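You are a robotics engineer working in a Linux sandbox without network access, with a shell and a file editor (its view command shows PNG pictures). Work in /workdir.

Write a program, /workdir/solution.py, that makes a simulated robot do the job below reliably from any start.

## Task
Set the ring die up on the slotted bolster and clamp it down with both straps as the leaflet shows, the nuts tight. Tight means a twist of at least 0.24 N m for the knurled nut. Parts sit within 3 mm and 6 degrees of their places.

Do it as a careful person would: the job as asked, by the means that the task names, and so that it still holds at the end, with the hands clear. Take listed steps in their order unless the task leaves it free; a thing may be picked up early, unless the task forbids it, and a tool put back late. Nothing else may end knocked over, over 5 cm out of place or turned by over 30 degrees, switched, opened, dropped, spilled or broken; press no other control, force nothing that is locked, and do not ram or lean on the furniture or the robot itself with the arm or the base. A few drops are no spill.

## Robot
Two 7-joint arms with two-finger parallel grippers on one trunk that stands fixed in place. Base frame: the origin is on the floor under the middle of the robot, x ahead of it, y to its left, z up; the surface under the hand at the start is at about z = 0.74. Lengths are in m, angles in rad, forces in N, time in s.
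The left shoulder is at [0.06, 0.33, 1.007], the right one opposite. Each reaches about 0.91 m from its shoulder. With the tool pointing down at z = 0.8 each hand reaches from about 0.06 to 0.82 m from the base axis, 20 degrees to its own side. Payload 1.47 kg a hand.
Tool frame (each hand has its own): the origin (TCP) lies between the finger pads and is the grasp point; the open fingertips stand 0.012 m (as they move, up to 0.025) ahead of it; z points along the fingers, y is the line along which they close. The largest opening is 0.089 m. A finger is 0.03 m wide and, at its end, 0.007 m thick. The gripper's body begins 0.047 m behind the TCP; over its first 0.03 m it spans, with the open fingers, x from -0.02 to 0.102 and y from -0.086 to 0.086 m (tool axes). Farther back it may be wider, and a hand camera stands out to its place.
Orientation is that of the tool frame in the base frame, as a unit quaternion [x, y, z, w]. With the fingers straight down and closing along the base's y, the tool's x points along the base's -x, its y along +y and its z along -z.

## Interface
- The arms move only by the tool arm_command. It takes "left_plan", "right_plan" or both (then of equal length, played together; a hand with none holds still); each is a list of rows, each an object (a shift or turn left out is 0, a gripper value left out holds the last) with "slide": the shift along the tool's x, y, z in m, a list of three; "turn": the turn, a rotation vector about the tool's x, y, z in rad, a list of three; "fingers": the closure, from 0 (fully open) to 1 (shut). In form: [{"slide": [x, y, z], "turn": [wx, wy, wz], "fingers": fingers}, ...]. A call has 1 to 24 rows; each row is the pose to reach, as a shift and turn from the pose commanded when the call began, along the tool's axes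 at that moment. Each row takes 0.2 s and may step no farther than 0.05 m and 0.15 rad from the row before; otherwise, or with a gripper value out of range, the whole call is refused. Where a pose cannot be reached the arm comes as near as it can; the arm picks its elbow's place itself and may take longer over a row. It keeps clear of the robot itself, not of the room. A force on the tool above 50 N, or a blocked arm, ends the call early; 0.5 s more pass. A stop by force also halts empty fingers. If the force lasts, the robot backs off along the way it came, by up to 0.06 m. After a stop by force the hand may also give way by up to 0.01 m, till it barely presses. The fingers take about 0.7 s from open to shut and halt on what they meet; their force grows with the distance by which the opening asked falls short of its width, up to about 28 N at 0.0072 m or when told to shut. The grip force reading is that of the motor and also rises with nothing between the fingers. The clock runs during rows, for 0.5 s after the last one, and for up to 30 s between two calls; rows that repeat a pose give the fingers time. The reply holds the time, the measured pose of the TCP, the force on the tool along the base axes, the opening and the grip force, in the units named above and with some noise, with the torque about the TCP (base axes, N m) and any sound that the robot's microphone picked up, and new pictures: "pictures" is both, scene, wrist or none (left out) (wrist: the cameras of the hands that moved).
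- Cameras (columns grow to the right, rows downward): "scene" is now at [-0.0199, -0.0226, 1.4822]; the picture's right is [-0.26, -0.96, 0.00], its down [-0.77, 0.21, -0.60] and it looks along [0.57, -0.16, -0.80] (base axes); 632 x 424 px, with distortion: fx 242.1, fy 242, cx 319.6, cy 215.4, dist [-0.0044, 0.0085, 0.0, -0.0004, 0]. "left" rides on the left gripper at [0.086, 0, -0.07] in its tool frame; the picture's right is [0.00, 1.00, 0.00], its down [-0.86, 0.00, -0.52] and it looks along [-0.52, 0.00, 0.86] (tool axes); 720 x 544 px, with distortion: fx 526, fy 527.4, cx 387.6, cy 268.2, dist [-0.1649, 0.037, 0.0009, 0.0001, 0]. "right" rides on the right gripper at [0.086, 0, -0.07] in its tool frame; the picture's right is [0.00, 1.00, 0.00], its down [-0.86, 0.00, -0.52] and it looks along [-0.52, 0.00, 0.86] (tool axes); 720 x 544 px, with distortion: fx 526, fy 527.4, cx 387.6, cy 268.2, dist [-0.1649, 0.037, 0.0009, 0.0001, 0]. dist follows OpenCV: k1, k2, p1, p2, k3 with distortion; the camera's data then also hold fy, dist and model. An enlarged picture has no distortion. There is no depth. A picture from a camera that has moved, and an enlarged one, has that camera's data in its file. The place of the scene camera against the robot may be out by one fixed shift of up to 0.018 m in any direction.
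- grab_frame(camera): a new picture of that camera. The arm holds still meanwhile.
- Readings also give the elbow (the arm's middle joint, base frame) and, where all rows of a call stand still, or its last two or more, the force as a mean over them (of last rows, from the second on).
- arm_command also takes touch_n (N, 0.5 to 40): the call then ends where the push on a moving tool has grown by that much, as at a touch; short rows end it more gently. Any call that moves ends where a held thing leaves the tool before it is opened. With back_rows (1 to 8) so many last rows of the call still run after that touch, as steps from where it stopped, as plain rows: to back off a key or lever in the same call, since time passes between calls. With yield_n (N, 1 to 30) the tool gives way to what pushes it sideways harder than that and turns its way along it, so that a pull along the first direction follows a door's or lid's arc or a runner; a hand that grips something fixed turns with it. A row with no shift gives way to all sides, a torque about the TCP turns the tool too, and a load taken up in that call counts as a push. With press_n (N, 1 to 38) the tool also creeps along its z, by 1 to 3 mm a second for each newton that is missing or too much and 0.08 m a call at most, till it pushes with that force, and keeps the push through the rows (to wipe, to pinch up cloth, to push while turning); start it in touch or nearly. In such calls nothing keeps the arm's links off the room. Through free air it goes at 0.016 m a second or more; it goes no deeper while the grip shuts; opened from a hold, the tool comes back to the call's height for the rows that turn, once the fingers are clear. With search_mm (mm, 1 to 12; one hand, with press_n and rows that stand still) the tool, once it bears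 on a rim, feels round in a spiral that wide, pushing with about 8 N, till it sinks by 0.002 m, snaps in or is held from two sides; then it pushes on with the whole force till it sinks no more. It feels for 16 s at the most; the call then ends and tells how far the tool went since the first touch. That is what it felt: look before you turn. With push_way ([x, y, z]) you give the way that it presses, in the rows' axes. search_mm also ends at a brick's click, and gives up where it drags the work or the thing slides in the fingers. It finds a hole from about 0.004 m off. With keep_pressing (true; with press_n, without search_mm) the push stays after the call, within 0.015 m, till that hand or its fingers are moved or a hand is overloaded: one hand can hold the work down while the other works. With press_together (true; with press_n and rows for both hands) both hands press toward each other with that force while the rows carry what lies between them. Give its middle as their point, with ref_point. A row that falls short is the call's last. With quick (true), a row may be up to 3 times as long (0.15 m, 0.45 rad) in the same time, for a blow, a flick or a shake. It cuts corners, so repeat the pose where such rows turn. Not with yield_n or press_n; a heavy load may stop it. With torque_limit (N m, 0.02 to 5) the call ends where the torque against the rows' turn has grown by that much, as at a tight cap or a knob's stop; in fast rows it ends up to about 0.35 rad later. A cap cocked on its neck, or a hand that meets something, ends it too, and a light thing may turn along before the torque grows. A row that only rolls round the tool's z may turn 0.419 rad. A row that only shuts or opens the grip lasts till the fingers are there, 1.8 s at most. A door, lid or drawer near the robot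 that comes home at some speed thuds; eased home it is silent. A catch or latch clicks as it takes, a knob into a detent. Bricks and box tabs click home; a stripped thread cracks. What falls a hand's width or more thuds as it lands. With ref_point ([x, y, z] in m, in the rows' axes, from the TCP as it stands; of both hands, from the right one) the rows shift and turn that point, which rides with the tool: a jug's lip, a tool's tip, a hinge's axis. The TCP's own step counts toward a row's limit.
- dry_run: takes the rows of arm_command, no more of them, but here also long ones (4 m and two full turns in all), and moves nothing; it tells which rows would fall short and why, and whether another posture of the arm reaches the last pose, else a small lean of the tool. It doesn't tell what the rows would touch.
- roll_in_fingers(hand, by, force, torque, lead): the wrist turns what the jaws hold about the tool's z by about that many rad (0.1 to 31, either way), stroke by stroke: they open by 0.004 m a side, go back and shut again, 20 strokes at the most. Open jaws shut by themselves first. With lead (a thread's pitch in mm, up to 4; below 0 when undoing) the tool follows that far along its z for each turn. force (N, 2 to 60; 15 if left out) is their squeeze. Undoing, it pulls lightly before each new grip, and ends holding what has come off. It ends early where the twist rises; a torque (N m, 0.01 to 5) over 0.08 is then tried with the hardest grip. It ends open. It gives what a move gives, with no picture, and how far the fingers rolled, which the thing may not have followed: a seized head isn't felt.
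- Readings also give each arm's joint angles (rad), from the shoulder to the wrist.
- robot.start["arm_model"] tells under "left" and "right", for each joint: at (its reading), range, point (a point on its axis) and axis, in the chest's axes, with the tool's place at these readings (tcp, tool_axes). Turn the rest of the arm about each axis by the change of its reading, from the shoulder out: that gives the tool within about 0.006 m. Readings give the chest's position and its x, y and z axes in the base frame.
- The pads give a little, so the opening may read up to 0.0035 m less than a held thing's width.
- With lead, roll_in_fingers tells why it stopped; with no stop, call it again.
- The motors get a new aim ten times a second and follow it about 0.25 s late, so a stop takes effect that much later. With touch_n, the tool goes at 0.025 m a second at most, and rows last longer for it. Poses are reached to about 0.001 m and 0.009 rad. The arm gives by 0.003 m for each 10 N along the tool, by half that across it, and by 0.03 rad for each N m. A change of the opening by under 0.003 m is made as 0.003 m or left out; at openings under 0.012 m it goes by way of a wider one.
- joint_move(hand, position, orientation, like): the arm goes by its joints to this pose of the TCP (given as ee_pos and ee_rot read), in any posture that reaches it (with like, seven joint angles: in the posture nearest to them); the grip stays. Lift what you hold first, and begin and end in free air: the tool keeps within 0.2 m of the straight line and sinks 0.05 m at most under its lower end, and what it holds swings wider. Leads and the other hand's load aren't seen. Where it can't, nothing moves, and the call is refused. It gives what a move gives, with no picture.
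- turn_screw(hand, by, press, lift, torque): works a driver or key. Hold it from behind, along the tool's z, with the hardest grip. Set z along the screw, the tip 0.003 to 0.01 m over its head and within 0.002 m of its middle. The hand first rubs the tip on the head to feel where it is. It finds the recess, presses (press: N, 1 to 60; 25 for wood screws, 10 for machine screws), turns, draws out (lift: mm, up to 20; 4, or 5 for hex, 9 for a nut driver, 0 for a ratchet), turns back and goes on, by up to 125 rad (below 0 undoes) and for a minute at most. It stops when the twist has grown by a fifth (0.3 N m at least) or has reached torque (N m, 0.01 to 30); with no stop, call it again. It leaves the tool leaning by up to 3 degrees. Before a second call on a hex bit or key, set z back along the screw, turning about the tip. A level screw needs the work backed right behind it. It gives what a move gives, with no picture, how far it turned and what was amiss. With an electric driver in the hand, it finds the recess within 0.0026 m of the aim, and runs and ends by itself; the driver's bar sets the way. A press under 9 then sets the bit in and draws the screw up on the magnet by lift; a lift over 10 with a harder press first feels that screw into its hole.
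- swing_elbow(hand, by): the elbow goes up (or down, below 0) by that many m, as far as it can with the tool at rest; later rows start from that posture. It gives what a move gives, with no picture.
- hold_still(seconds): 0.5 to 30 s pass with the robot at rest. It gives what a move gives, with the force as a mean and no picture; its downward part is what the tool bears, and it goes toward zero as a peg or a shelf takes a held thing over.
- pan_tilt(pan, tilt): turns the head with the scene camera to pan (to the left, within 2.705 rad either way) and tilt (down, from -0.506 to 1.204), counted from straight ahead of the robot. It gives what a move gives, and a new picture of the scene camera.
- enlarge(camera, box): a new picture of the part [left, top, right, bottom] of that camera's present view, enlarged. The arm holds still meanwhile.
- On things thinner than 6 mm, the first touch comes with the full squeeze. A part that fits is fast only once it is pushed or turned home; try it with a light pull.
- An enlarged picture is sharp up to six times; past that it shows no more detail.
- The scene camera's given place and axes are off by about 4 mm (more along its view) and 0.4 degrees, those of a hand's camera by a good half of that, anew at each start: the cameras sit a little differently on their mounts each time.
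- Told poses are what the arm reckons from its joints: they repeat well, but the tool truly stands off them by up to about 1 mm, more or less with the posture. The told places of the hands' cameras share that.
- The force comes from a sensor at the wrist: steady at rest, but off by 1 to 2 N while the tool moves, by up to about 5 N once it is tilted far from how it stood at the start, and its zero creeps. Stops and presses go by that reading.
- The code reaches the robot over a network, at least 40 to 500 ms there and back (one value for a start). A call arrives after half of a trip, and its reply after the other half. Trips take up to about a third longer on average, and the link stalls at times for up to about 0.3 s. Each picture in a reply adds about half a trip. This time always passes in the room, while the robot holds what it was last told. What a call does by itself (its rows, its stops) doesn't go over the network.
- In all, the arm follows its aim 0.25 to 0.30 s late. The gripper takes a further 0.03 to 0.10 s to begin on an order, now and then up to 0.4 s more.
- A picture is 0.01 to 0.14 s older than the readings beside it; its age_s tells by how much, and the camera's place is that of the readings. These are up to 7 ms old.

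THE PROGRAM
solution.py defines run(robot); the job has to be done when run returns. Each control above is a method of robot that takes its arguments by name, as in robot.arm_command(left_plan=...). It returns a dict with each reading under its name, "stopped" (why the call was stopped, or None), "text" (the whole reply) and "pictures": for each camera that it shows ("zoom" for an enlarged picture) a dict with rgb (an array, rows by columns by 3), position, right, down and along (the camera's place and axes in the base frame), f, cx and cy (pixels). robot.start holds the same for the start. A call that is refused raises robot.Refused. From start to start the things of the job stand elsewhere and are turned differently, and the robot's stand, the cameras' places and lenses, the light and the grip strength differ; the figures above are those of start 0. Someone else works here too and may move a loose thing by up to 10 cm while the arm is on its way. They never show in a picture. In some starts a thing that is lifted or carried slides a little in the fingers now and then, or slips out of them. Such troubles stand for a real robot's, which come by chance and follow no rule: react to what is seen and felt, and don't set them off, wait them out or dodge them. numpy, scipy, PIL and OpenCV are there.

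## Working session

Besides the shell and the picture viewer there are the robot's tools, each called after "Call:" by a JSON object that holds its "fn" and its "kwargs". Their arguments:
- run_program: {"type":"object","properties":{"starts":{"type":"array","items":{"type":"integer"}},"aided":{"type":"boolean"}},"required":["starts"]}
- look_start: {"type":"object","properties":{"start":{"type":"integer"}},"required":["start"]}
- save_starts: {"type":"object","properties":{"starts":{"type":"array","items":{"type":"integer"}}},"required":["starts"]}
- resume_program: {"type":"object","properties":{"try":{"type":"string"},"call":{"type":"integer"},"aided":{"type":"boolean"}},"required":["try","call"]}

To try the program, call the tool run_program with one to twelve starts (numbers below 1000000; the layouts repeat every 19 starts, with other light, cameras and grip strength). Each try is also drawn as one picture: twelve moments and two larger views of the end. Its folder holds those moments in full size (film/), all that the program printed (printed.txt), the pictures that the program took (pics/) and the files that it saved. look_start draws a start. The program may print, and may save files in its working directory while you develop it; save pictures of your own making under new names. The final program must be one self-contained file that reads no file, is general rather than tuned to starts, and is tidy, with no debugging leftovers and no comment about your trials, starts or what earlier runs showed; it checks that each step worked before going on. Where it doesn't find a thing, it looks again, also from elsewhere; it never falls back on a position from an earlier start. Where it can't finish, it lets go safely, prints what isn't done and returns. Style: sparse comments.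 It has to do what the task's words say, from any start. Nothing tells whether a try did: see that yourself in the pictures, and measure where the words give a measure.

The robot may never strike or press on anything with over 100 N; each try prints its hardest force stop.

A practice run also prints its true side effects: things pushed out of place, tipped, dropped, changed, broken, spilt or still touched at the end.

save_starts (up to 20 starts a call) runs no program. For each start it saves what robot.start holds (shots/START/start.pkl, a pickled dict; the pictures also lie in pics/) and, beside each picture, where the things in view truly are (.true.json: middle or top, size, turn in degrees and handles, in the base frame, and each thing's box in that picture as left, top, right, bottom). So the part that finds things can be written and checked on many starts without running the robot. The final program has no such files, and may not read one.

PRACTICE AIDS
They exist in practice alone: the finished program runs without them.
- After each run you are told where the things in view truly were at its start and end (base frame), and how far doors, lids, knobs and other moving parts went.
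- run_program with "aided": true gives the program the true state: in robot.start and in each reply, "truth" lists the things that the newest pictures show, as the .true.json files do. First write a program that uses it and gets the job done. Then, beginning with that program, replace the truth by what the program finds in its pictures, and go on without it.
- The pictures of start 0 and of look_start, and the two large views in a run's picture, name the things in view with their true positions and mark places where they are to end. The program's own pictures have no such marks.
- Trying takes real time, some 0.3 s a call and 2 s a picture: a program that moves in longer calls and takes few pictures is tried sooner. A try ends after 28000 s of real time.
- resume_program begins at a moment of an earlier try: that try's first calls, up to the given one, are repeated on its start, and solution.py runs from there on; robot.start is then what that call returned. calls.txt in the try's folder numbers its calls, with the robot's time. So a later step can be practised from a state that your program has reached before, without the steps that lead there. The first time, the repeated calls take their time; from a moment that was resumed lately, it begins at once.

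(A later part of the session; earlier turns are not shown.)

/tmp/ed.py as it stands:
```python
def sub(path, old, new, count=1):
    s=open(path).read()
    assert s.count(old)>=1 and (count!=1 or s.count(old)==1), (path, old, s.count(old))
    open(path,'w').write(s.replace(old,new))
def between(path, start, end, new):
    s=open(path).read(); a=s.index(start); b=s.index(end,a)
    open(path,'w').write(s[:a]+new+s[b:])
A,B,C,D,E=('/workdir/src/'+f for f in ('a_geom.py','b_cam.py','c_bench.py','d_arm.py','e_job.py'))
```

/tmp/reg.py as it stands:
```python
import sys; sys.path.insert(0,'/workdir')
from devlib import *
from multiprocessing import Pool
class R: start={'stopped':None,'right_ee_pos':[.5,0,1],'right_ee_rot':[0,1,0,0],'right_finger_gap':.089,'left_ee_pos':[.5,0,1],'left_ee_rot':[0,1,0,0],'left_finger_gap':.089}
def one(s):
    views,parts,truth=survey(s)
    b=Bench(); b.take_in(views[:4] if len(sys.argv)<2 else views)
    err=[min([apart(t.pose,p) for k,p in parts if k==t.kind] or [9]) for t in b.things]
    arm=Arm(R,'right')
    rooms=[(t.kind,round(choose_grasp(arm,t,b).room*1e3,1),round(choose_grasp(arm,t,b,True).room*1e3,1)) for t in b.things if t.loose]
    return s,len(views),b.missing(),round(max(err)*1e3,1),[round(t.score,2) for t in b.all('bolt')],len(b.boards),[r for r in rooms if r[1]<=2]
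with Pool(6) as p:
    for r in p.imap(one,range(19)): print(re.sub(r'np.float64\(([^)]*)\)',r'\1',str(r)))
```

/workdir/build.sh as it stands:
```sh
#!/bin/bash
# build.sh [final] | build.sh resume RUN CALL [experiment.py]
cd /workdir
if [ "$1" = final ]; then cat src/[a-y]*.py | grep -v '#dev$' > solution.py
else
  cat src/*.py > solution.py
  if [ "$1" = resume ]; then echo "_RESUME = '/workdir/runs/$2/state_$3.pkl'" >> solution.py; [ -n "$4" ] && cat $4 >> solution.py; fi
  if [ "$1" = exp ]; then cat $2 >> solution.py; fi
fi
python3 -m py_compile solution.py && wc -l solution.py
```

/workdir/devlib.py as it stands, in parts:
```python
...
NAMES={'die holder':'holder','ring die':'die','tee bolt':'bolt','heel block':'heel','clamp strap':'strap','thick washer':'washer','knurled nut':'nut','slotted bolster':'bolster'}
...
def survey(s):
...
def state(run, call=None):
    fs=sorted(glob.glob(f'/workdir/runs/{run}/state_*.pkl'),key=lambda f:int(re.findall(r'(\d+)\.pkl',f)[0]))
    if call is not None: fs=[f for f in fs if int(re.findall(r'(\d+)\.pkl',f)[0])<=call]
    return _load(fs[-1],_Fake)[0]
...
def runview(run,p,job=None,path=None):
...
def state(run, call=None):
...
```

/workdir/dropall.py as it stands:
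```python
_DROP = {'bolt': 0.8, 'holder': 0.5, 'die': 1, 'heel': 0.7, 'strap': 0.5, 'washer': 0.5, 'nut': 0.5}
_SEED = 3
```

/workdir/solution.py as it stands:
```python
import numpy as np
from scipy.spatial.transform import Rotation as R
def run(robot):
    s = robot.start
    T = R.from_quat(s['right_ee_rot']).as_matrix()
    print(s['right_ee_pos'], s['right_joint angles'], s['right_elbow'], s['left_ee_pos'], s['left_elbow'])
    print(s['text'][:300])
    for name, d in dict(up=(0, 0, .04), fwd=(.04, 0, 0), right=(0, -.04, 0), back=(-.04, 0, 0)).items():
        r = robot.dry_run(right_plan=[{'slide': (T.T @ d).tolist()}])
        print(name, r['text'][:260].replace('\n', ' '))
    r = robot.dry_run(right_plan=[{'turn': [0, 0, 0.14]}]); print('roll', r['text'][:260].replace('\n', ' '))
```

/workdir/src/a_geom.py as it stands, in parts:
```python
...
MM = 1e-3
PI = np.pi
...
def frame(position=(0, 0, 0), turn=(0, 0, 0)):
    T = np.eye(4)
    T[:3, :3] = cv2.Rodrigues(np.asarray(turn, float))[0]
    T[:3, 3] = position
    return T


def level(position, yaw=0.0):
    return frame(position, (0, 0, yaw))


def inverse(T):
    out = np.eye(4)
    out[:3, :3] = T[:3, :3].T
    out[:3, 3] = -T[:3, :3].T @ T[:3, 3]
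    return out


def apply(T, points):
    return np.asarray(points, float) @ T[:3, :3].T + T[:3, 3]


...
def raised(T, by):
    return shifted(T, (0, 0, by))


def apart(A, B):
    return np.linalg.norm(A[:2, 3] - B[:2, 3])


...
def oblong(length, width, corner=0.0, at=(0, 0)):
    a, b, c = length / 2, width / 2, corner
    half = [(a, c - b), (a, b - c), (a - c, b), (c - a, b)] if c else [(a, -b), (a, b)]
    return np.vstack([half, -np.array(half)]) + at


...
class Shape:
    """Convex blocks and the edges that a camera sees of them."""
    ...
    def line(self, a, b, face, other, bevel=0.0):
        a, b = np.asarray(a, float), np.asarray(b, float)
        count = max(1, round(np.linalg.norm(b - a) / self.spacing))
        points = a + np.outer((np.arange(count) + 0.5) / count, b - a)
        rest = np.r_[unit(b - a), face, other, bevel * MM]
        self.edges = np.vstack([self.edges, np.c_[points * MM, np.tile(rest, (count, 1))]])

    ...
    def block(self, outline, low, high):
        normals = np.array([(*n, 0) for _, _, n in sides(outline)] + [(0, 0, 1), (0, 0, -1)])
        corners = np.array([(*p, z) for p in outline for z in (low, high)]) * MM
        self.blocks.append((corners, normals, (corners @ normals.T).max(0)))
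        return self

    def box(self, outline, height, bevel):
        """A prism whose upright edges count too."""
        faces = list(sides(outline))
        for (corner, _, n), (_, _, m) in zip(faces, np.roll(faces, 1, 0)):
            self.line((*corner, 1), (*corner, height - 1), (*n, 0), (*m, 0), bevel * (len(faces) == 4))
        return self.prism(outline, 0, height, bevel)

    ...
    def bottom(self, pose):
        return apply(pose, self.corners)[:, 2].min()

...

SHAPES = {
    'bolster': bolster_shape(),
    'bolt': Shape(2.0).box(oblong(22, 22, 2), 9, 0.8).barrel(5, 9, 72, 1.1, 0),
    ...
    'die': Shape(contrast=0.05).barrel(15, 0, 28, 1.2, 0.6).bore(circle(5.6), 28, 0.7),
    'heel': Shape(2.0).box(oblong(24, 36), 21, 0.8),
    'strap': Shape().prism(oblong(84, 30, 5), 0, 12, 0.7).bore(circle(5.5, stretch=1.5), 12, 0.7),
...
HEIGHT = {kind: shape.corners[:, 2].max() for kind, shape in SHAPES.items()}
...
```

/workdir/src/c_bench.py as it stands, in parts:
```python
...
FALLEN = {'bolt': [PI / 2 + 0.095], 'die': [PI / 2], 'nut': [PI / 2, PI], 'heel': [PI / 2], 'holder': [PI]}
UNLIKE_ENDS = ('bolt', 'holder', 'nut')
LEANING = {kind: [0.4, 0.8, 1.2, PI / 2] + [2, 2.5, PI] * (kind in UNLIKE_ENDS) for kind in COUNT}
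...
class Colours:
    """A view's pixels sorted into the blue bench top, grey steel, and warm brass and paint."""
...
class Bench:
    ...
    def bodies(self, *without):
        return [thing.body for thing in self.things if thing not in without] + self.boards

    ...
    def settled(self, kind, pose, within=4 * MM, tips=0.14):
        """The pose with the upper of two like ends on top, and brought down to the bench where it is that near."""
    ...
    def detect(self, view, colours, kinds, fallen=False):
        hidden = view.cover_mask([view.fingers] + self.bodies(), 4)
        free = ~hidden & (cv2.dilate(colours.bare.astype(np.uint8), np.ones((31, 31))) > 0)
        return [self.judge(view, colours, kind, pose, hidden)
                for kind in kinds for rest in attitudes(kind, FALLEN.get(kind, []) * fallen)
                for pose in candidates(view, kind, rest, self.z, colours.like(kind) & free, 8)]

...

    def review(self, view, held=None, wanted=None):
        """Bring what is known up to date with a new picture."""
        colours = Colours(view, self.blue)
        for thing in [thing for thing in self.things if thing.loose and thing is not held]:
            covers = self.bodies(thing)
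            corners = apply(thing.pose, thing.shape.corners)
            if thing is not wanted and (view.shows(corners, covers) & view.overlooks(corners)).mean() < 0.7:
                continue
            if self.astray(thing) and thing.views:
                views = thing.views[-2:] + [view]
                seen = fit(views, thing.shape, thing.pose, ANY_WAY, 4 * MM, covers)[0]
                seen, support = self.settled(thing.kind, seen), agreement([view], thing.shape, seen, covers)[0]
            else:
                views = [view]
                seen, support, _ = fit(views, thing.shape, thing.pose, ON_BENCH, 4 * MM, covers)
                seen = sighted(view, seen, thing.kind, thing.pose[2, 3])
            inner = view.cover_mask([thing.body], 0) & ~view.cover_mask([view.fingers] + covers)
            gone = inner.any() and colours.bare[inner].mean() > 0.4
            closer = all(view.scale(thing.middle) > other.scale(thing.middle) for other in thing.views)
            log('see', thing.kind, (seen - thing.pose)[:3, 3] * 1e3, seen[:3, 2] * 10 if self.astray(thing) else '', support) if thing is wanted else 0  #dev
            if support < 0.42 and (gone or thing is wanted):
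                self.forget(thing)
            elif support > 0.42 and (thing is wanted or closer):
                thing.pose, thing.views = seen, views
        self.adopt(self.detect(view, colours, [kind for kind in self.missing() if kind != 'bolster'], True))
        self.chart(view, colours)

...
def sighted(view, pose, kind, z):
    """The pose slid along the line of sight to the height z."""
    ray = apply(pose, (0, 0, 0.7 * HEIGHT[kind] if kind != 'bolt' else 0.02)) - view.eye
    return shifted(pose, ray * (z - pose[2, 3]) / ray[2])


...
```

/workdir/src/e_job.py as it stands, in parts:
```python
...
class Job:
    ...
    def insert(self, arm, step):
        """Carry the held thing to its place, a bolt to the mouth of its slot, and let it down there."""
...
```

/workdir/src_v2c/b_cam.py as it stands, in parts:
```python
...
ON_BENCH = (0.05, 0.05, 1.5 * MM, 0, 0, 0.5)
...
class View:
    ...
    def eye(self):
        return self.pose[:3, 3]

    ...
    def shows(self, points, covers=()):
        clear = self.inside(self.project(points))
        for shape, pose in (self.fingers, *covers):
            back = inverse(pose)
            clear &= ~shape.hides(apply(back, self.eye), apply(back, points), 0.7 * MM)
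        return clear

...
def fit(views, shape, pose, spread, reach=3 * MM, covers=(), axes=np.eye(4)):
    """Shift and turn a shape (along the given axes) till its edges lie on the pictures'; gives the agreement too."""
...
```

View /workdir/dbg/heel.png

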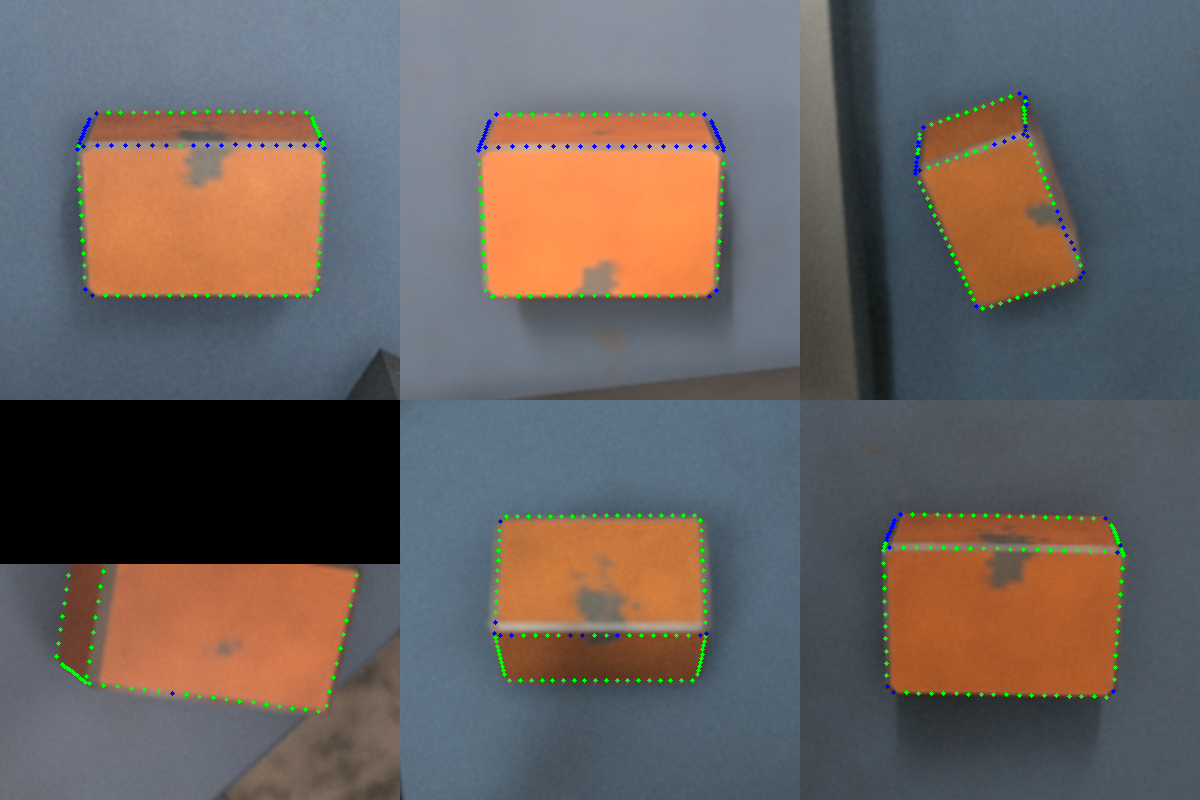

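```bash
cd /workdir && cat > /tmp/twin2.py <<'E'
import sys; sys.path.insert(0,'/workdir')
from devlib import *
from multiprocessing import Pool
def heel_shape(inset,contrast=0.1):
    shape, half = Shape(2.0,contrast=contrast).block(oblong(24, 36), 0, 21), np.array([12, 18, 10.5])
    for face, side in product(np.r_[np.eye(3), -np.eye(3)], repeat=2):
        if (along := np.cross(face, side) * (half - 2)).any():
            middle = (0, 0, 10.5) + face * half + side * (half - inset)
            shape.line(middle - along, middle + along, face, (0, 0, 0))
    return shape
MODELS={'old':SHAPES['heel'],**{f'{i}':heel_shape(i) for i in (0.6,0.8,1.0,1.2)}}
kind='heel'
def twin(pose):
    mid=frame((0,0,HEIGHT[kind]/2)); sh=SHAPES[kind]
    T=pose@mid@frame(turn=(0,PI/2,0))@inverse(mid)
    return raised(T,sh.bottom(pose)-sh.bottom(T))
def one(run):
    out=[]
    L=open(f'/workdir/runs/{run}/log.txt').read().splitlines()
    truth={}
    if os.path.exists(f'/workdir/runs/{run}/truth.txt'):
        for l in open(f'/workdir/runs/{run}/truth.txt'):
            p,t=json.loads(l); truth[p]=t
    job=None
    for l in L:
        w=l.split()
        if len(w)>3 and w[2]=='see' and w[3]==kind:
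            p=int(w[1][1:])
            if p not in truth: continue
            job=job or state(run)
            try: v=runview(run,p,job)
            except Exception as e: continue
            c=[t for t in truth[p] if NAMES.get(t[0])==kind]
            if not c: continue
            t=min(c,key=lambda t:np.linalg.norm(np.array(t[1])[:2]-v.tool[:2,3]))
            if t[1][2]>0.7535 or np.linalg.norm(np.array(t[1])[:2]-v.tool[:2,3])>0.1: continue
            tilt=t[3]
            if tilt>5 and abs(t[1][2]-0.752)>0.0011: continue
            pose=level((*t[1][:2],job.bench.z),np.radians(t[2]))
            if not v.shows(apply(pose,SHAPES[kind].corners)).all(): continue
            res={}
            for name,sh in MODELS.items():
                r=[]
                for T in (pose,twin(pose)):
                    m=apply(T,(0,0,HEIGHT[kind]/2))
                    f=max((fit([v],sh,level(m,y)@frame(-m)@T,ON_BENCH,4*MM) for y in ([0] if tilt<5 else np.arange(0,PI,PI/12))),key=lambda f:f[1])
                    r.append(f)
                d=sighted(v,r[0][0],kind,pose[2,3])[:2,3]-pose[:2,3]
                res[name]=(r[0][1],r[1][1],*(v.tool[:2,:2].T@d*1e3),(r[0][0]-pose)[2,3]*1e3)
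            out.append((tilt,res))
    return out
runs=[os.path.basename(d) for d in sorted(glob.glob('/workdir/runs/02[678]_*'))]
with Pool(2) as p: R=sum(p.map(one,runs),[])
for name in MODELS:
    for up in (True,False):
        S=np.array([r[name] for t,r in R if (t<5)==up]); m=(S[:,0]-S[:,1])*(1 if up else -1)
        print(name,'upright' if up else 'turned',len(S),S.mean(0).round(2),S.std(0)[2:].round(2),np.sort(m)[:7].round(2))
E
export OMP_NUM_THREADS=1 OPENBLAS_NUM_THREADS=1; time python3 /tmp/twin2.py
```

```text
old upright 53 [ 0.77  0.65 -0.04 -0.19 -3.3 ] [0.51 0.45 0.9 ] [-0.03 -0.02 -0.01  0.01  0.01  0.03  0.03]
old turned 8 [ 0.68  0.72 -1.72  0.3  -3.58] [1.14 0.95 2.51] [-0.08 -0.04  0.01  0.03  0.06  0.09  0.1 ]
0.6 upright 53 [ 0.85  0.63 -0.07 -0.17 -0.83] [0.51 0.43 0.69] [0.14 0.15 0.16 0.16 0.16 0.16 0.17]
0.6 turned 8 [ 0.7   0.82 -1.53  0.2  -0.97] [1.08 0.99 2.03] [0.06 0.06 0.11 0.11 0.12 0.15 0.15]
0.8 upright 53 [ 0.87  0.61 -0.09 -0.15  0.63] [0.51 0.43 0.71] [0.2  0.2  0.21 0.21 0.22 0.22 0.22]
0.8 turned 8 [ 0.7   0.88 -1.49  0.19  0.05] [1.05 0.98 2.08] [0.13 0.13 0.15 0.17 0.19 0.19 0.21]
1.0 upright 53 [ 0.87  0.6  -0.14 -0.16  2.01] [0.51 0.44 0.71] [0.18 0.18 0.2  0.21 0.21 0.22 0.22]
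1.0 turned 8 [ 0.72  0.9  -1.47  0.2   1.19] [1.04 0.97 2.07] [0.15 0.15 0.17 0.17 0.18 0.19 0.2 ]
1.2 upright 53 [ 0.83  0.61 -0.24 -0.15  3.13] [0.52 0.44 0.73] [0.13 0.15 0.17 0.18 0.18 0.18 0.18]
1.2 turned 8 [ 0.72  0.9  -1.44  0.2   2.28] [1.05 0.96 1.99] [0.11 0.15 0.15 0.17 0.18 0.18 0.19]
real	0m8.228s
user	0m14.423s
sys	0m0.490s
```

```bash
cd /workdir && python3 - <<'E'
exec(open('/tmp/ed.py').read())
sub(A,"""SHAPES = {
""",'''def heel_shape():
    """What shows of it are the painted faces, which end at bare chamfers."""
    shape, half = Shape(2.0).block(oblong(24, 36), 0, 21), np.array([12, 18, 10.5])
    for face, side in product(np.r_[np.eye(3), -np.eye(3)], repeat=2):
        if (along := np.cross(face, side) * (half - 2)).any():
            middle = (0, 0, 10.5) + face * half + side * (half - 0.8)
            shape.line(middle - along, middle + along, face, (0, 0, 0))
    return shape


SHAPES = {
''')
sub(A,"""    'heel': Shape(2.0).box(oblong(24, 36), 21, 0.8),""","""    'heel': heel_shape(),""")
sub(A,"(*n, 0), (*m, 0), bevel * (len(faces) == 4))","(*n, 0), (*m, 0))")
sub(C,"""UNLIKE_ENDS = (""","""LOOK_ALIKE = {'nut': PI, 'heel': PI / 2, 'holder': PI}  # turned over by that much, they look much the same
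UNLIKE_ENDS = (""")
sub(C,"""    def review(self, view, held=None, wanted=None):""",'''    def tell_sides(self, view, thing):
        middle = frame((0, 0, HEIGHT[thing.kind] / 2))
        other = thing.pose @ middle @ frame(turn=(0, LOOK_ALIKE[thing.kind], 0)) @ inverse(middle)
        other = raised(other, thing.shape.bottom(thing.pose) - thing.shape.bottom(other))
        now, turned = (fit([view], thing.shape, pose, ON_BENCH, 4 * MM, self.bodies(thing))[1]
                       for pose in (thing.pose, other))
        if turned > max(now + 0.05, 0.6):
            log('turned over', thing.kind, now, turned)  #dev
            thing.pose = self.settled(thing.kind, other)

    def review(self, view, held=None, wanted=None):''')
sub(C,"""        colours = Colours(view, self.blue)
        for thing in [thing for thing in self.things if thing.loose and thing is not held]:
""","""        colours = Colours(view, self.blue)
        if wanted is not None and wanted.kind in LOOK_ALIKE:
            self.tell_sides(view, wanted)
        for thing in [thing for thing in self.things if thing.loose and thing is not held]:
""")
E
export OMP_NUM_THREADS=1 OPENBLAS_NUM_THREADS=1; time python3 /tmp/reg.py; cat /tmp/plan.py
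```

```text
(0, 9, [], 2.4, [0.8, 0.78], 1, [('bolt', -1000.0, 6.0), ('heel', 0.4, 6.0)])
(1, 9, [], 4.5, [0.74, 0.7], 1, [])
(2, 7, [], 5.3, [0.76, 0.63], 1, [('strap', -1000.0, 6.0), ('bolt', -1000.0, -1000.0)])
(3, 7, [], 4.4, [0.72, 0.7], 1, [])
(4, 7, [], 1.8, [0.76, 0.69], 1, [])
(5, 7, ['bolt'], 3.2, [0.64], 1, [('nut', -1000.0, 6.0)])
(6, 7, [], 3.5, [0.82, 0.72], 1, [('heel', -1000.0, 6.0)])
(7, 7, ['heel'], 2.2, [0.72, 0.71], 1, [])
(8, 7, [], 2.9, [0.74, 0.66], 1, [])
(9, 7, [], 8.9, [0.75, 0.57], 1, [('nut', -1000.0, 6.0), ('heel', -1000.0, -1000.0), ('die', -1000.0, 6.0)])
(10, 7, [], 3.2, [0.79, 0.71], 1, [('strap', -1000.0, -0.6), ('bolt', -1000.0, 6.0)])
(11, 7, [], 2.5, [0.73, 0.71], 1, [('nut', -1000.0, -1000.0)])
(12, 7, [], 3.3, [0.82, 0.74], 1, [('washer', -1000.0, 6.0)])
(13, 7, [], 2.8, [0.69, 0.68], 1, [('heel', -5.5, 6.0)])
(14, 7, [], 3.5, [0.7, 0.69], 1, [('strap', -1000.0, 6.0), ('heel', -1000.0, 6.0)])
(15, 7, ['heel'], 3.3, [0.72, 0.72], 1, [])
(16, 7, [], 5.7, [0.8, 0.69], 1, [])
(17, 7, [], 6.7, [0.81, 0.78], 1, [])
(18, 7, [], 3.1, [0.7, 0.54], 1, [('strap', -1000.0, 2.5), ('holder', -1.3, 6.0), ('bolt', -1000.0, 6.0)])
import sys; sys.path.insert(0,'/workdir')
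from devlib import *
from multiprocessing import Pool
import time
cases=[('bolt',(0,PI/2+.095,0)),('die',(0,PI/2,0)),('heel',(0,PI/2,0)),('heel',(PI/2,0,0)),('nut',(0,PI/2,0)),('nut',(0,PI,0)),('strap',(PI/2,0,0)),('holder',(0,PI,0)),('washer',(0,PI/2,0))]
def one(k):
    rng=np.random.default_rng(k); kind,turn=cases[k%len(cases)]
    job=state(['026_start10','026_start18','026_start0'][k%3 if k//9%2 else (k+1)%3],0 if 0 else 120); b=job.bench; b.awkward=[]; b.once_bare=b.ground>0
    room=b.room(None)
    while True:
        xy=rng.uniform((0.3,-0.45),(0.68,0.1))
        if room[b.index(np.array([xy]))][0]>0.05: break
    t=Thing(kind,level((*xy,b.z),rng.uniform(-PI,PI))@resting(kind,turn)); b.things.append(t); out=[]; t0=time.process_time()
    for n in range(5):
        if t.upright: break
        ways=[(choose_grasp(arm,t,b,True),arm) for arm in (job.right,job.left)]
        g,arm=max(ways,key=lambda w:w[0].merit-1.5*MM*(w[1] is job.left))
        if g.room<MM: out.append('NONE'); break
        arm.thing,arm.hold,arm.gap,arm.aim=t,inverse(g.pose)@t.pose,g.width,g.pose
        goal=free_spot(arm,b); t.pose=goal@arm.hold; drop=t.shape.bottom(t.pose)-b.z
        out.append(f'{arm.hand[0]} L{lean_of(g.pose)[1]:.2f} w{arm.wrist(g.pose):.1f}>L{lean_of(goal)[1]:.2f} w{arm.wrist(goal):.1f}{"" if arm.works_at(goal) else " UNREACH"}{"" if drop<1e-3 else " drop%.0f"%(drop*1e3)}')
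        t.pose=b.settled(kind,t.pose,0.03,TIPS_BACK+0.1); arm.thing=None
    return f'{kind} {np.round(turn[:2],1)} {"ok" if t.upright else "FAIL"} {time.process_time()-t0:.0f}s '+' | '.join(out)
with Pool(4) as p:
    for r in sorted(p.map(one,range(int(sys.argv[1])))): print(r)
real	2m7.505s
user	4m1.815s
sys	0m2.218s
```

```bash
cd /workdir && cat > /tmp/hs.py <<'E'
import sys; sys.path.insert(0,'/workdir')
from devlib import *
from multiprocessing import Pool
NEW=SHAPES['heel']; OLD=Shape(2.0).box(oblong(24, 36), 21, 0.8)
def one(s):
    views,parts,truth=survey(s); out=[]
    b=Bench(); b.blue=np.median([Colours(v,None).blue for v in views])
    for v in views[:4]:
        c=Colours(v,b.blue); r=[]
        for sh in (OLD,NEW):
            SHAPES['heel']=sh; found=b.detect(v,c,['heel'])
            hs=[p for k,p in parts if k=='heel']
            r.append([max([t.score for t in found if apart(t.pose,p)<0.01] or [0]) if v.shows(apply(p,NEW.corners)).all() else np.nan for p in hs]+[max([t.score for t in found if all(apart(t.pose,p)>0.01 for p in hs)] or [0])])
        out.append(r)
    return s,np.array(out)
with Pool(2) as p:
    R=p.map(one,range(19))
for s,o in R:
    o2=np.nan_to_num(o); print(s,o2[:,0].max(0).round(2),o2[:,1].max(0).round(2))
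A_=np.concatenate([o for s,o in R]); print(np.nanmean(A_[:,:,:2],axis=(0,2)))
E
export OMP_NUM_THREADS=1 OPENBLAS_NUM_THREADS=1; time python3 /tmp/hs.py
```

```text
0 [0.73 0.74 0.47] [0.96 0.79 0.49]
1 [0.82 0.77 0.19] [0.86 0.84 0.32]
2 [0.84 0.81 0.38] [0.85 0.82 0.45]
3 [0.73 0.61 0.29] [0.87 0.7  0.23]
4 [0.73 0.75 0.25] [0.82 0.78 0.23]
5 [0.76 0.64 0.3 ] [0.78 0.68 0.33]
6 [0.78 0.72 0.45] [0.74 0.81 0.44]
7 [0.   0.78 0.18] [0.   0.71 0.21]
8 [0.79 0.8  0.25] [0.8  0.74 0.34]
9 [0.79 0.65 0.28] [0.84 0.73 0.29]
10 [0.75 0.8  0.16] [0.79 0.76 0.18]
11 [0.72 0.8  0.41] [0.73 0.83 0.45]
12 [0.86 0.72 0.32] [0.84 0.77 0.34]
13 [0.82 0.82 0.23] [0.77 0.82 0.24]
14 [0.72 0.74 0.35] [0.75 0.75 0.18]
15 [0.72 0.43 0.16] [0.74 0.48 0.18]
16 [0.76 0.84 0.19] [0.82 0.87 0.19]
17 [0.8  0.87 0.15] [0.76 0.71 0.17]
18 [0.8  0.72 0.3 ] [0.81 0.73 0.33]
[0.73267345 0.75551575]
real	0m25.535s
user	0m47.510s
sys	0m0.862s
```

```bash
cd /workdir && export OMP_NUM_THREADS=1 OPENBLAS_NUM_THREADS=1; time python3 /tmp/plan.py 18 | cut -c1-150; sed -i 's/_SEED = 3/_SEED = 4/' dropall.py; ./build.sh exp dropall.py; python3 -m pyflakes solution.py 2>/dev/null | head
```

```text
bolt [0.  1.7] ok 0s l L-0.56 w1.0>L1.11 w2.1
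bolt [0.  1.7] ok 0s r L-0.56 w-2.0>L1.11 w1.3
die [0.  1.6] ok 0s r L-0.56 w-1.8>L0.60 w-1.8
die [0.  1.6] ok 0s r L-0.56 w1.6>L0.60 w1.9
heel [0.  1.6] ok 0s r L-0.20 w-0.3>L0.95 w1.4
heel [0.  1.6] ok 0s r L-0.56 w-1.8>L0.60 w-1.4
heel [1.6 0. ] ok 0s r L-0.35 w2.1>L0.80 w1.4
heel [1.6 0. ] ok 0s r L-0.56 w-1.9>L0.60 w-1.4
holder [0.  3.1] ok 0s r L-0.56 w-0.3>L1.01 w1.6 | r L-0.56 w1.6>L0.60 w1.9
holder [0.  3.1] ok 0s r L-0.56 w1.6>L1.01 w1.5 | r L-0.56 w1.4>L0.60 w1.7
nut [0.  1.6] ok 0s r L-0.35 w-2.4>L0.80 w1.4
nut [0.  1.6] ok 0s r L-0.35 w1.6>L0.80 w1.9
nut [0.  3.1] ok 1s r L-0.56 w-1.3>L1.01 w1.5 | r L-0.56 w1.4>L0.60 w1.6
nut [0.  3.1] ok 2s r L-0.56 w-1.4>L1.01 w2.1 | r L-0.56 w2.0>L0.60 w2.0
strap [1.6 0. ] ok 0s r L-0.35 w0.9>L0.80 w1.8
strap [1.6 0. ] ok 0s r L-0.56 w-2.0>L0.60 w-1.3
washer [0.  1.6] ok 0s r L-0.35 w-0.4>L0.80 w1.4 drop1
washer [0.  1.6] ok 0s r L-0.35 w2.0>L0.80 w1.8 drop1
1778 solution.py
real	0m3.460s
user	0m5.343s
sys	0m0.456s
```

Call:
{"fn": "run_program", "kwargs": {"starts": [103,104,105,108,110,112], "aided": true}}

```text
start 103: the program ran to its end; ended at 1224 s after 538 calls; force stops 0; side effects: none; picture: runs/030_start103/film.png
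truly, at the start (base frame, m): die holder middle [0.475, -0.188, 0.749], turned -180.0 degrees; ring die middle [0.561, -0.329, 0.754], turned 61.0 degrees; tee bolt middle [0.677, -0.201, 0.776], turned -115.0 degrees; heel block middle [0.688, -0.036, 0.75], turned -179.0 degrees; clamp strap middle [0.426, -0.068, 0.746], turned -10.0 degrees; thick washer middle [0.413, 0.019, 0.744], turned 75.0 degrees; tee bolt middle [0.585, -0.381, 0.776], turned 174.0 degrees; heel block middle [0.696, -0.151, 0.75], turned -60.0 degrees; clamp strap middle [0.43, -0.338, 0.746], turned 116.0 degrees; thick washer middle [0.647, -0.327, 0.744], turned 126.0 degrees; knurled nut middle [0.588, 0.102, 0.749], turned 148.0 degrees; knurled nut middle [0.554, -0.466, 0.749], turned -52.0 degrees; clip carton middle [0.468, 0.22, 0.749], turned 0.0 degrees; tag carton middle [0.578, 0.22, 0.749], turned 0.0 degrees; brown mailer right inner wall middle [0.511, 0.291, 0.741], turned to 0.0 degrees (shut 90.0, open 0.0); slotted bolster middle [0.589, -0.16, 0.76], turned -90.0 degrees
truly, at the end (base frame, m): die holder middle [0.598, -0.16, 0.777], turned 90.0 degrees; tee bolt middle [0.598, -0.088, 0.784], turned -90.0 degrees; heel block middle [0.598, -0.266, 0.775], turned 90.0 degrees; clamp strap middle [0.598, -0.088, 0.792], turned -90.0 degrees; thick washer middle [0.598, -0.088, 0.802], turned 101.0 degrees; knurled nut middle [0.588, 0.102, 0.749], turned 148.0 degrees; slotted bolster middle [0.589, -0.16, 0.76], turned -90.0 degrees; brown mailer left inner wall middle [0.509, 0.688, 0.742], turned to 0.2 degrees (shut 90.0, open 0.0); brown mailer left outer wall middle [0.51, 0.618, 0.742], turned to 0.2 degrees (shut 90.0, open 0.0); brown mailer front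 wall middle [0.421, 0.488, 0.742], turned to -0.0 degrees (shut 90.0, open 0.0); leaflet middle [0.876, -0.288, 0.873], turned -82.0 degrees
truly, parts that move: brown mailer right inner wall turns from 90 (shut) to 0 (open) degrees: 0 at the start, 0 to 0 on the way, 0 at the end; brown mailer left front ear turns from 90 (shut) to 0 (open) degrees: -0 at the start, -0 to 0.2 on the way, -0 at the end; brown mailer left inner wall turns from 90 (shut) to 0 (open) degrees: 0 at the start, 0 to 0.2 on the way, 0.2 at the end; brown mailer left outer wall turns from 90 (shut) to 0 (open) degrees: -0 at the start, -0 to 0.2 on the way, 0.2 at the end; brown mailer front wall turns from 90 (shut) to 0 (open) degrees: 0 at the start, 0 to 0 on the way, -0 at the end; brown mailer left wall top turns from 90 (shut) to 0 (open) degrees: 0 at the start, 0 to 0 on the way, 0 at the end; brown mailer right wall top turns from 90 (shut) to 0 (open) degrees: 0 at the start, 0 to 0 on the way, 0 at the end; brown mailer right back ear turns from 90 (shut) to 0 (open) degrees: 0 at the start, 0 to 0 on the way, 0 at the end
Stopped: the right arm stopped in row 4 (right hand): the arm was blocked (forearm on something outside); the commanded pose is now the measured one.
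Stopped: the right arm stopped in row 4 (right hand): the arm was blocked; the commanded pose is now the measured one.
Not done: right nut, left nut.

start 104: the program ran to its end; ended at 1357 s after 549 calls; force stops 0; side effects: none; picture: runs/030_start104/film.png
truly, at the start (base frame, m): die holder middle [0.431, 0.074, 0.749], turned 29.0 degrees; ring die middle [0.686, 0.021, 0.754], turned 134.0 degrees; tee bolt middle [0.476, -0.044, 0.776], turned -71.0 degrees; heel block middle [0.708, 0.151, 0.75], turned 68.0 degrees; clamp strap middle [0.444, -0.13, 0.746], turned -157.0 degrees; thick washer middle [0.678, -0.071, 0.744], turned -111.0 degrees; tee bolt middle [0.535, -0.321, 0.776], turned 98.0 degrees; heel block middle [0.47, -0.456, 0.75], turned 103.0 degrees; clamp strap middle [0.605, -0.377, 0.746], turned -51.0 degrees; thick washer middle [0.427, -0.348, 0.744], turned -174.0 degrees; knurled nut middle [0.643, 0.143, 0.749], turned -178.0 degrees; knurled nut middle [0.48, -0.208, 0.749], turned 45.0 degrees; slotted bolster middle [0.589, -0.11, 0.76], turned -90.0 degrees; clip carton middle [0.468, 0.27, 0.749], turned 0.0 degrees
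truly, at the end (base frame, m): die holder middle [0.598, -0.11, 0.777], turned 90.0 degrees; heel block middle [0.598, -0.004, 0.775], turned -90.0 degrees; clamp strap middle [0.598, -0.037, 0.792], turned -90.0 degrees; clamp strap middle [0.598, -0.182, 0.792], turned -90.0 degrees; thick washer middle [0.598, -0.038, 0.802], turned 170.0 degrees; knurled nut middle [0.598, -0.038, 0.815], turned -143.0 degrees; brown mailer left front ear middle [0.422, 0.661, 0.741], turned to -0.0 degrees (shut 90.0, open 0.0); brown mailer front wall middle [0.421, 0.54, 0.741], turned to 0.0 degrees (shut 90.0, open 0.0); brown mailer left outer wall middle [0.511, 0.67, 0.741], turned to -0.0 degrees (shut 90.0, open 0.0); ear defenders middle [0.15, -0.8, 1.001], turned 170.0 degrees; brown mailer left inner wall middle [0.511, 0.739, 0.741], turned to 0.0 degrees (shut 90.0, open 0.0); brown mailer middle [0.511, 0.54, 0.741], turned -90.0 degrees
truly, parts that move: brown mailer left front ear turns from 90 (shut) to 0 (open) degrees: -0 at the start, -0 to -0 on the way, -0 at the end; brown mailer front wall turns from 90 (shut) to 0 (open) degrees: 0 at the start, 0 to 0 on the way, 0 at the end; brown mailer left outer wall turns from 90 (shut) to 0 (open) degrees: -0 at the start, -0 to -0 on the way, -0 at the end; brown mailer left inner wall turns from 90 (shut) to 0 (open) degrees: 0 at the start, 0 to 0 on the way, 0 at the end; brown mailer left wall top turns from 90 (shut) to 0 (open) degrees: 0 at the start, 0 to 0 on the way, 0 at the end; brown mailer right inner wall turns from 90 (shut) to 0 (open) degrees: 0 at the start, 0 to 0 on the way, 0 at the end; brown mailer right wall top turns from 90 (shut) to 0 (open) degrees: 0 at the start, 0 to 0 on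 the way, 0 at the end; brown mailer right front ear turns from 90 (shut) to 0 (open) degrees: -0 at the start, -0 to -0 on the way, -0 at the end
546 p124 DONE
The die is set up and clamped.

start 105: the program ran to its end; ended at 859 s after 332 calls; force stops 0; side effects: none; picture: runs/030_start105/film.png
truly, at the start (base frame, m): die holder middle [0.354, -0.027, 0.749], turned -137.0 degrees; ring die middle [0.542, -0.348, 0.754], turned 170.0 degrees; tee bolt middle [0.658, 0.184, 0.776], turned 143.0 degrees; heel block middle [0.586, -0.165, 0.75], turned 117.0 degrees; clamp strap middle [0.668, 0.111, 0.746], turned -13.0 degrees; thick washer middle [0.349, 0.142, 0.744], turned 122.0 degrees; tee bolt middle [0.312, -0.106, 0.776], turned -11.0 degrees; heel block middle [0.463, -0.493, 0.75], turned -177.0 degrees; clamp strap middle [0.322, -0.225, 0.746], turned -66.0 degrees; thick washer middle [0.384, -0.204, 0.744], turned -80.0 degrees; knurled nut middle [0.512, 0.083, 0.749], turned -89.0 degrees; knurled nut middle [0.612, -0.423, 0.749], turned 58.0 degrees; slotted bolster middle [0.489, -0.11, 0.76], turned -90.0 degrees; clip carton middle [0.368, 0.27, 0.749], turned 0.0 degrees; tag carton middle [0.478, 0.27, 0.749], turned 0.0 degrees; brown mailer right inner wall middle [0.411, 0.341, 0.741], turned to 0.0 degrees (shut 90.0, open 0.0)
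truly, at the end (base frame, m): die holder middle [0.498, -0.11, 0.777], turned 90.0 degrees; tee bolt middle [0.498, -0.038, 0.784], turned 0.0 degrees; heel block middle [0.499, -0.216, 0.775], turned 90.0 degrees; clamp strap middle [0.668, 0.111, 0.746], turned -13.0 degrees; thick washer middle [0.349, 0.142, 0.744], turned 122.0 degrees; tee bolt middle [0.498, -0.182, 0.784], turned -90.0 degrees; heel block middle [0.496, -0.256, 0.75], turned -112.0 degrees; clamp strap middle [0.322, -0.225, 0.746], turned -66.0 degrees; thick washer middle [0.384, -0.204, 0.744], turned -80.0 degrees; knurled nut middle [0.512, 0.083, 0.749], turned -89.0 degrees; brown mailer left front ear middle [0.322, 0.661, 0.741], turned to -0.0 degrees (shut 90.0, open 0.0); brown mailer left outer wall middle [0.411, 0.67, 0.741], turned to -0.0 degrees (shut 90.0, open 0.0); brown mailer left inner wall middle [0.411, 0.739, 0.741], turned to 0.0 degrees (shut 90.0, open 0.0); brown mailer front wall middle [0.321, 0.54, 0.741], turned to 0.0 degrees (shut 90.0, open 0.0); brown mailer middle [0.411, 0.54, 0.741], turned -90.0 degrees; brown mailer left back ear middle [0.5, 0.661, 0.741], turned to 0.0 degrees (shut 90.0, open 0.0)
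truly, parts that move: brown mailer right inner wall turns from 90 (shut) to 0 (open) degrees: 0 at the start, 0 to 0 on the way, 0 at the end; brown mailer left front ear turns from 90 (shut) to 0 (open) degrees: -0 at the start, -0 to -0 on the way, -0 at the end; brown mailer left outer wall turns from 90 (shut) to 0 (open) degrees: -0 at the start, -0 to -0 on the way, -0 at the end; brown mailer left inner wall turns from 90 (shut) to 0 (open) degrees: 0 at the start, 0 to 0 on the way, 0 at the end; brown mailer front wall turns from 90 (shut) to 0 (open) degrees: 0 at the start, 0 to 0 on the way, 0 at the end; brown mailer left wall top turns from 90 (shut) to 0 (open) degrees: 0 at the start, 0 to 0 on the way, 0 at the end; brown mailer left back ear turns from 90 (shut) to 0 (open) degrees: 0 at the start, 0 to 0 on the way, 0 at the end; brown mailer right wall top turns from 90 (shut) to 0 (open) degrees: 0 at the start, 0 to 0 on the way, 0 at the end
Stopped: the heel cannot be taken.
Not done: left heel, right strap, left strap, right washer, left washer, right nut, left nut.

start 108: the program ran to its end; ended at 1377 s after 360 calls; force stops 0; side effects: none; picture: runs/030_start108/film.png
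truly, at the start (base frame, m): die holder middle [0.454, -0.399, 0.749], turned 88.0 degrees; ring die middle [0.377, 0.04, 0.754], turned 29.0 degrees; tee bolt middle [0.526, 0.02, 0.776], turned 18.0 degrees; heel block middle [0.576, 0.007, 0.75], turned -95.0 degrees; clamp strap middle [0.38, 0.106, 0.746], turned 11.0 degrees; thick washer middle [0.521, 0.067, 0.744], turned -45.0 degrees; tee bolt middle [0.515, -0.515, 0.776], turned 111.0 degrees; heel block middle [0.376, -0.253, 0.75], turned -41.0 degrees; clamp strap middle [0.304, -0.558, 0.746], turned -107.0 degrees; thick washer middle [0.385, -0.185, 0.744], turned 118.0 degrees; knurled nut middle [0.348, -0.019, 0.749], turned 121.0 degrees; knurled nut middle [0.33, -0.339, 0.749], turned -170.0 degrees; slotted bolster middle [0.489, -0.21, 0.76], turned -90.0 degrees; clip carton middle [0.368, 0.17, 0.749], turned 0.0 degrees; tag carton middle [0.478, 0.17, 0.749], turned 0.0 degrees; brown mailer right inner wall middle [0.412, 0.241, 0.741], turned to 0.0 degrees (shut 90.0, open 0.0)
truly, at the end (base frame, m): die holder middle [0.498, -0.21, 0.777], turned 90.0 degrees; ring die middle [0.441, -0.137, 0.777], turned 35.0 degrees; tee bolt middle [0.498, -0.282, 0.784], turned 0.0 degrees; heel block middle [0.576, 0.007, 0.75], turned -95.0 degrees; clamp strap middle [0.38, 0.106, 0.746], turned 11.0 degrees; thick washer middle [0.521, 0.067, 0.744], turned -45.0 degrees; tee bolt middle [0.498, -0.138, 0.784], turned 180.0 degrees; heel block middle [0.376, -0.253, 0.75], turned -41.0 degrees; clamp strap middle [0.304, -0.558, 0.746], turned -107.0 degrees; thick washer middle [0.385, -0.185, 0.744], turned 118.0 degrees; knurled nut middle [0.348, -0.019, 0.749], turned 121.0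 degrees; knurled nut middle [0.33, -0.339, 0.749], turned -170.0 degrees; brown mailer left inner wall middle [0.412, 0.639, 0.741], turned to 0.0 degrees (shut 90.0, open 0.0); brown mailer left wall top middle [0.412, 0.605, 0.741], turned to 0.0 degrees (shut 90.0, open 0.0); brown mailer left front ear middle [0.322, 0.561, 0.741], turned to -0.0 degrees (shut 90.0, open 0.0); brown mailer left outer wall middle [0.412, 0.57, 0.741], turned to -0.0 degrees (shut 90.0, open 0.0)
truly, parts that move: brown mailer right inner wall turns from 90 (shut) to 0 (open) degrees: 0 at the start, 0 to 0 on the way, 0 at the end; brown mailer left inner wall turns from 90 (shut) to 0 (open) degrees: 0 at the start, 0 to 0 on the way, 0 at the end; brown mailer left wall top turns from 90 (shut) to 0 (open) degrees: 0 at the start, 0 to 0 on the way, 0 at the end; brown mailer left front ear turns from 90 (shut) to 0 (open) degrees: -0 at the start, -0 to -0 on the way, -0 at the end; brown mailer left outer wall turns from 90 (shut) to 0 (open) degrees: -0 at the start, -0 to -0 on the way, -0 at the end; brown mailer right wall top turns from 90 (shut) to 0 (open) degrees: 0 at the start, 0 to 0 on the way, 0 at the end; brown mailer right outer wall turns from 90 (shut) to 0 (open) degrees: -0 at the start, -0 to -0 on the way, -0 at the end; brown mailer right front ear turns from 90 (shut) to 0 (open) degrees: -0 at the start, -0 to -0 on the way, -0 at the end
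Stopped: the die is not where it was.
Not done: die, right heel, left heel, right strap, left strap, right washer, left washer, right nut, left nut.

start 110: the program ran to its end; ended at 1222 s after 508 calls; force stops 0; side effects: none; picture: runs/030_start110/film.png
truly, at the start (base frame, m): die holder middle [0.354, -0.317, 0.749], turned 95.0 degrees; ring die middle [0.348, -0.148, 0.754], turned 91.0 degrees; tee bolt middle [0.401, -0.048, 0.776], turned 119.0 degrees; heel block middle [0.545, 0.06, 0.75], turned -138.0 degrees; clamp strap middle [0.295, 0.103, 0.746], turned -107.0 degrees; thick washer middle [0.3, -0.146, 0.744], turned -21.0 degrees; tee bolt middle [0.609, 0.025, 0.776], turned 94.0 degrees; heel block middle [0.281, -0.401, 0.75], turned 1.0 degrees; clamp strap middle [0.408, -0.435, 0.746], turned -107.0 degrees; thick washer middle [0.505, -0.333, 0.744], turned 156.0 degrees; knurled nut middle [0.478, 0.159, 0.749], turned -152.0 degrees; knurled nut middle [0.527, -0.48, 0.749], turned 36.0 degrees; tag carton middle [0.478, 0.27, 0.749], turned 0.0 degrees; clip carton middle [0.368, 0.27, 0.749], turned 0.0 degrees; slotted bolster middle [0.489, -0.11, 0.76], turned -90.0 degrees; brown mailer right inner wall middle [0.411, 0.341, 0.741], turned to 0.0 degrees (shut 90.0, open 0.0)
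truly, at the end (base frame, m): ring die middle [0.498, -0.11, 0.782], turned 104.0 degrees; tee bolt middle [0.498, -0.038, 0.785], turned 87.0 degrees; heel block middle [0.499, -0.004, 0.775], turned -90.0 degrees; clamp strap middle [0.497, -0.038, 0.792], turned 90.0 degrees; tee bolt middle [0.497, -0.182, 0.785], turned -93.0 degrees; heel block middle [0.497, -0.216, 0.775], turned 90.0 degrees; clamp strap middle [0.497, -0.181, 0.792], turned -90.0 degrees; thick washer middle [0.497, -0.182, 0.802], turned -153.0 degrees; knurled nut middle [0.498, -0.038, 0.815], turned 84.0 degrees; brown mailer left front ear middle [0.322, 0.661, 0.741], turned to -0.0 degrees (shut 90.0, open 0.0); brown mailer left outer wall middle [0.411, 0.67, 0.741], turned to -0.0 degrees (shut 90.0, open 0.0); brown mailer left inner wall middle [0.411, 0.739, 0.741], turned to 0.0 degrees (shut 90.0, open 0.0); brown mailer front wall middle [0.321, 0.54, 0.741], turned to 0.0 degrees (shut 90.0, open 0.0); brown mailer right front ear middle [0.322, 0.419, 0.741], turned to -0.0 degrees (shut 90.0, open 0.0)
truly, parts that move: brown mailer right inner wall turns from 90 (shut) to 0 (open) degrees: 0 at the start, 0 to 0 on the way, 0 at the end; brown mailer left front ear turns from 90 (shut) to 0 (open) degrees: -0 at the start, -0 to -0 on the way, -0 at the end; brown mailer left outer wall turns from 90 (shut) to 0 (open) degrees: -0 at the start, -0 to -0 on the way, -0 at the end; brown mailer left inner wall turns from 90 (shut) to 0 (open) degrees: 0 at the start, 0 to 0 on the way, 0 at the end; brown mailer front wall turns from 90 (shut) to 0 (open) degrees: 0 at the start, 0 to 0 on the way, 0 at the end; brown mailer back wall turns from 90 (shut) to 0 (open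) degrees: -0 at the start, -0 to -0 on the way, -0 at the end; brown mailer left wall top turns from 90 (shut) to 0 (open) degrees: 0 at the start, 0 to 0 on the way, 0 at the end; brown mailer right wall top turns from 90 (shut) to 0 (open) degrees: 0 at the start, 0 to 0 on the way, 0 at the end
505 p123 DONE
The die is set up and clamped.

start 112: the program ran to its end; ended at 525 s after 220 calls; force stops 0; side effects: none; picture: runs/030_start112/film.png
truly, at the start (base frame, m): die holder middle [0.323, -0.207, 0.749], turned 168.0 degrees; tee bolt middle [0.385, 0.157, 0.776], turned 23.0 degrees; heel block middle [0.617, -0.125, 0.75], turned 75.0 degrees; clamp strap middle [0.368, 0.075, 0.746], turned -78.0 degrees; thick washer middle [0.548, 0.096, 0.744], turned 151.0 degrees; tee bolt middle [0.335, -0.301, 0.776], turned -133.0 degrees; heel block middle [0.533, -0.281, 0.75], turned -52.0 degrees; clamp strap middle [0.536, -0.422, 0.746], turned -132.0 degrees; thick washer middle [0.396, -0.011, 0.744], turned -110.0 degrees; knurled nut middle [0.441, 0.208, 0.749], turned 72.0 degrees; knurled nut middle [0.365, -0.356, 0.749], turned -143.0 degrees; slotted bolster middle [0.489, -0.11, 0.76], turned -90.0 degrees; leaflet middle [0.778, -0.018, 0.873], turned -83.0 degrees; tag carton middle [0.478, 0.27, 0.749], turned 0.0 degrees; clip carton middle [0.368, 0.27, 0.749], turned 0.0 degrees
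truly, at the end (base frame, m): die holder middle [0.498, -0.11, 0.777], turned 90.0 degrees; ring die middle [0.498, -0.109, 0.782], turned -106.0 degrees; tee bolt middle [0.498, -0.037, 0.784], turned 90.0 degrees; heel block middle [0.499, -0.216, 0.775], turned 90.0 degrees; clamp strap middle [0.368, 0.075, 0.746], turned -78.0 degrees; thick washer middle [0.548, 0.096, 0.744], turned 151.0 degrees; tee bolt middle [0.498, -0.182, 0.784], turned -90.0 degrees; heel block middle [0.508, -0.257, 0.75], turned -122.0 degrees; clamp strap middle [0.536, -0.422, 0.746], turned -132.0 degrees; thick washer middle [0.396, -0.011, 0.744], turned -110.0 degrees; knurled nut middle [0.44, 0.208, 0.749], turned 73.0 degrees; knurled nut middle [0.365, -0.356, 0.749], turned -143.0 degrees; brown mailer left front ear middle [0.322, 0.661, 0.741], turned to -0.0 degrees (shut 90.0, open 0.0); brown mailer left outer wall middle [0.412, 0.67, 0.741], turned to -0.0 degrees (shut 90.0, open 0.0); brown mailer left inner wall middle [0.412, 0.739, 0.741], turned to 0.0 degrees (shut 90.0, open 0.0); brown mailer front wall middle [0.321, 0.54, 0.741], turned to 0.0 degrees (shut 90.0, open 0.0)
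truly, parts that move: brown mailer left front ear turns from 90 (shut) to 0 (open) degrees: -0 at the start, -0 to -0 on the way, -0 at the end; brown mailer left outer wall turns from 90 (shut) to 0 (open) degrees: -0 at the start, -0 to -0 on the way, -0 at the end; brown mailer left inner wall turns from 90 (shut) to 0 (open) degrees: 0 at the start, 0 to 0 on the way, 0 at the end; brown mailer front wall turns from 90 (shut) to 0 (open) degrees: 0 at the start, 0 to 0 on the way, 0 at the end; brown mailer back wall turns from 90 (shut) to 0 (open) degrees: -0 at the start, -0 to -0 on the way, -0 at the end; brown mailer left wall top turns from 90 (shut) to 0 (open) degrees: 0 at the start, 0 to 0 on the way, 0 at the end; brown mailer right inner wall turns from 90 (shut) to 0 (open) degrees: 0 at the start, 0 to 0 on the way, 0 at the end; brown mailer right outer wall turns from 90 (shut) to 0 (open) degrees: -0 at the start, -0 to -0 on the way, -0 at the end
Stopped: the heel cannot be taken.
Not done: left heel, right strap, left strap, right washer, left washer, right nut, left nut.
```

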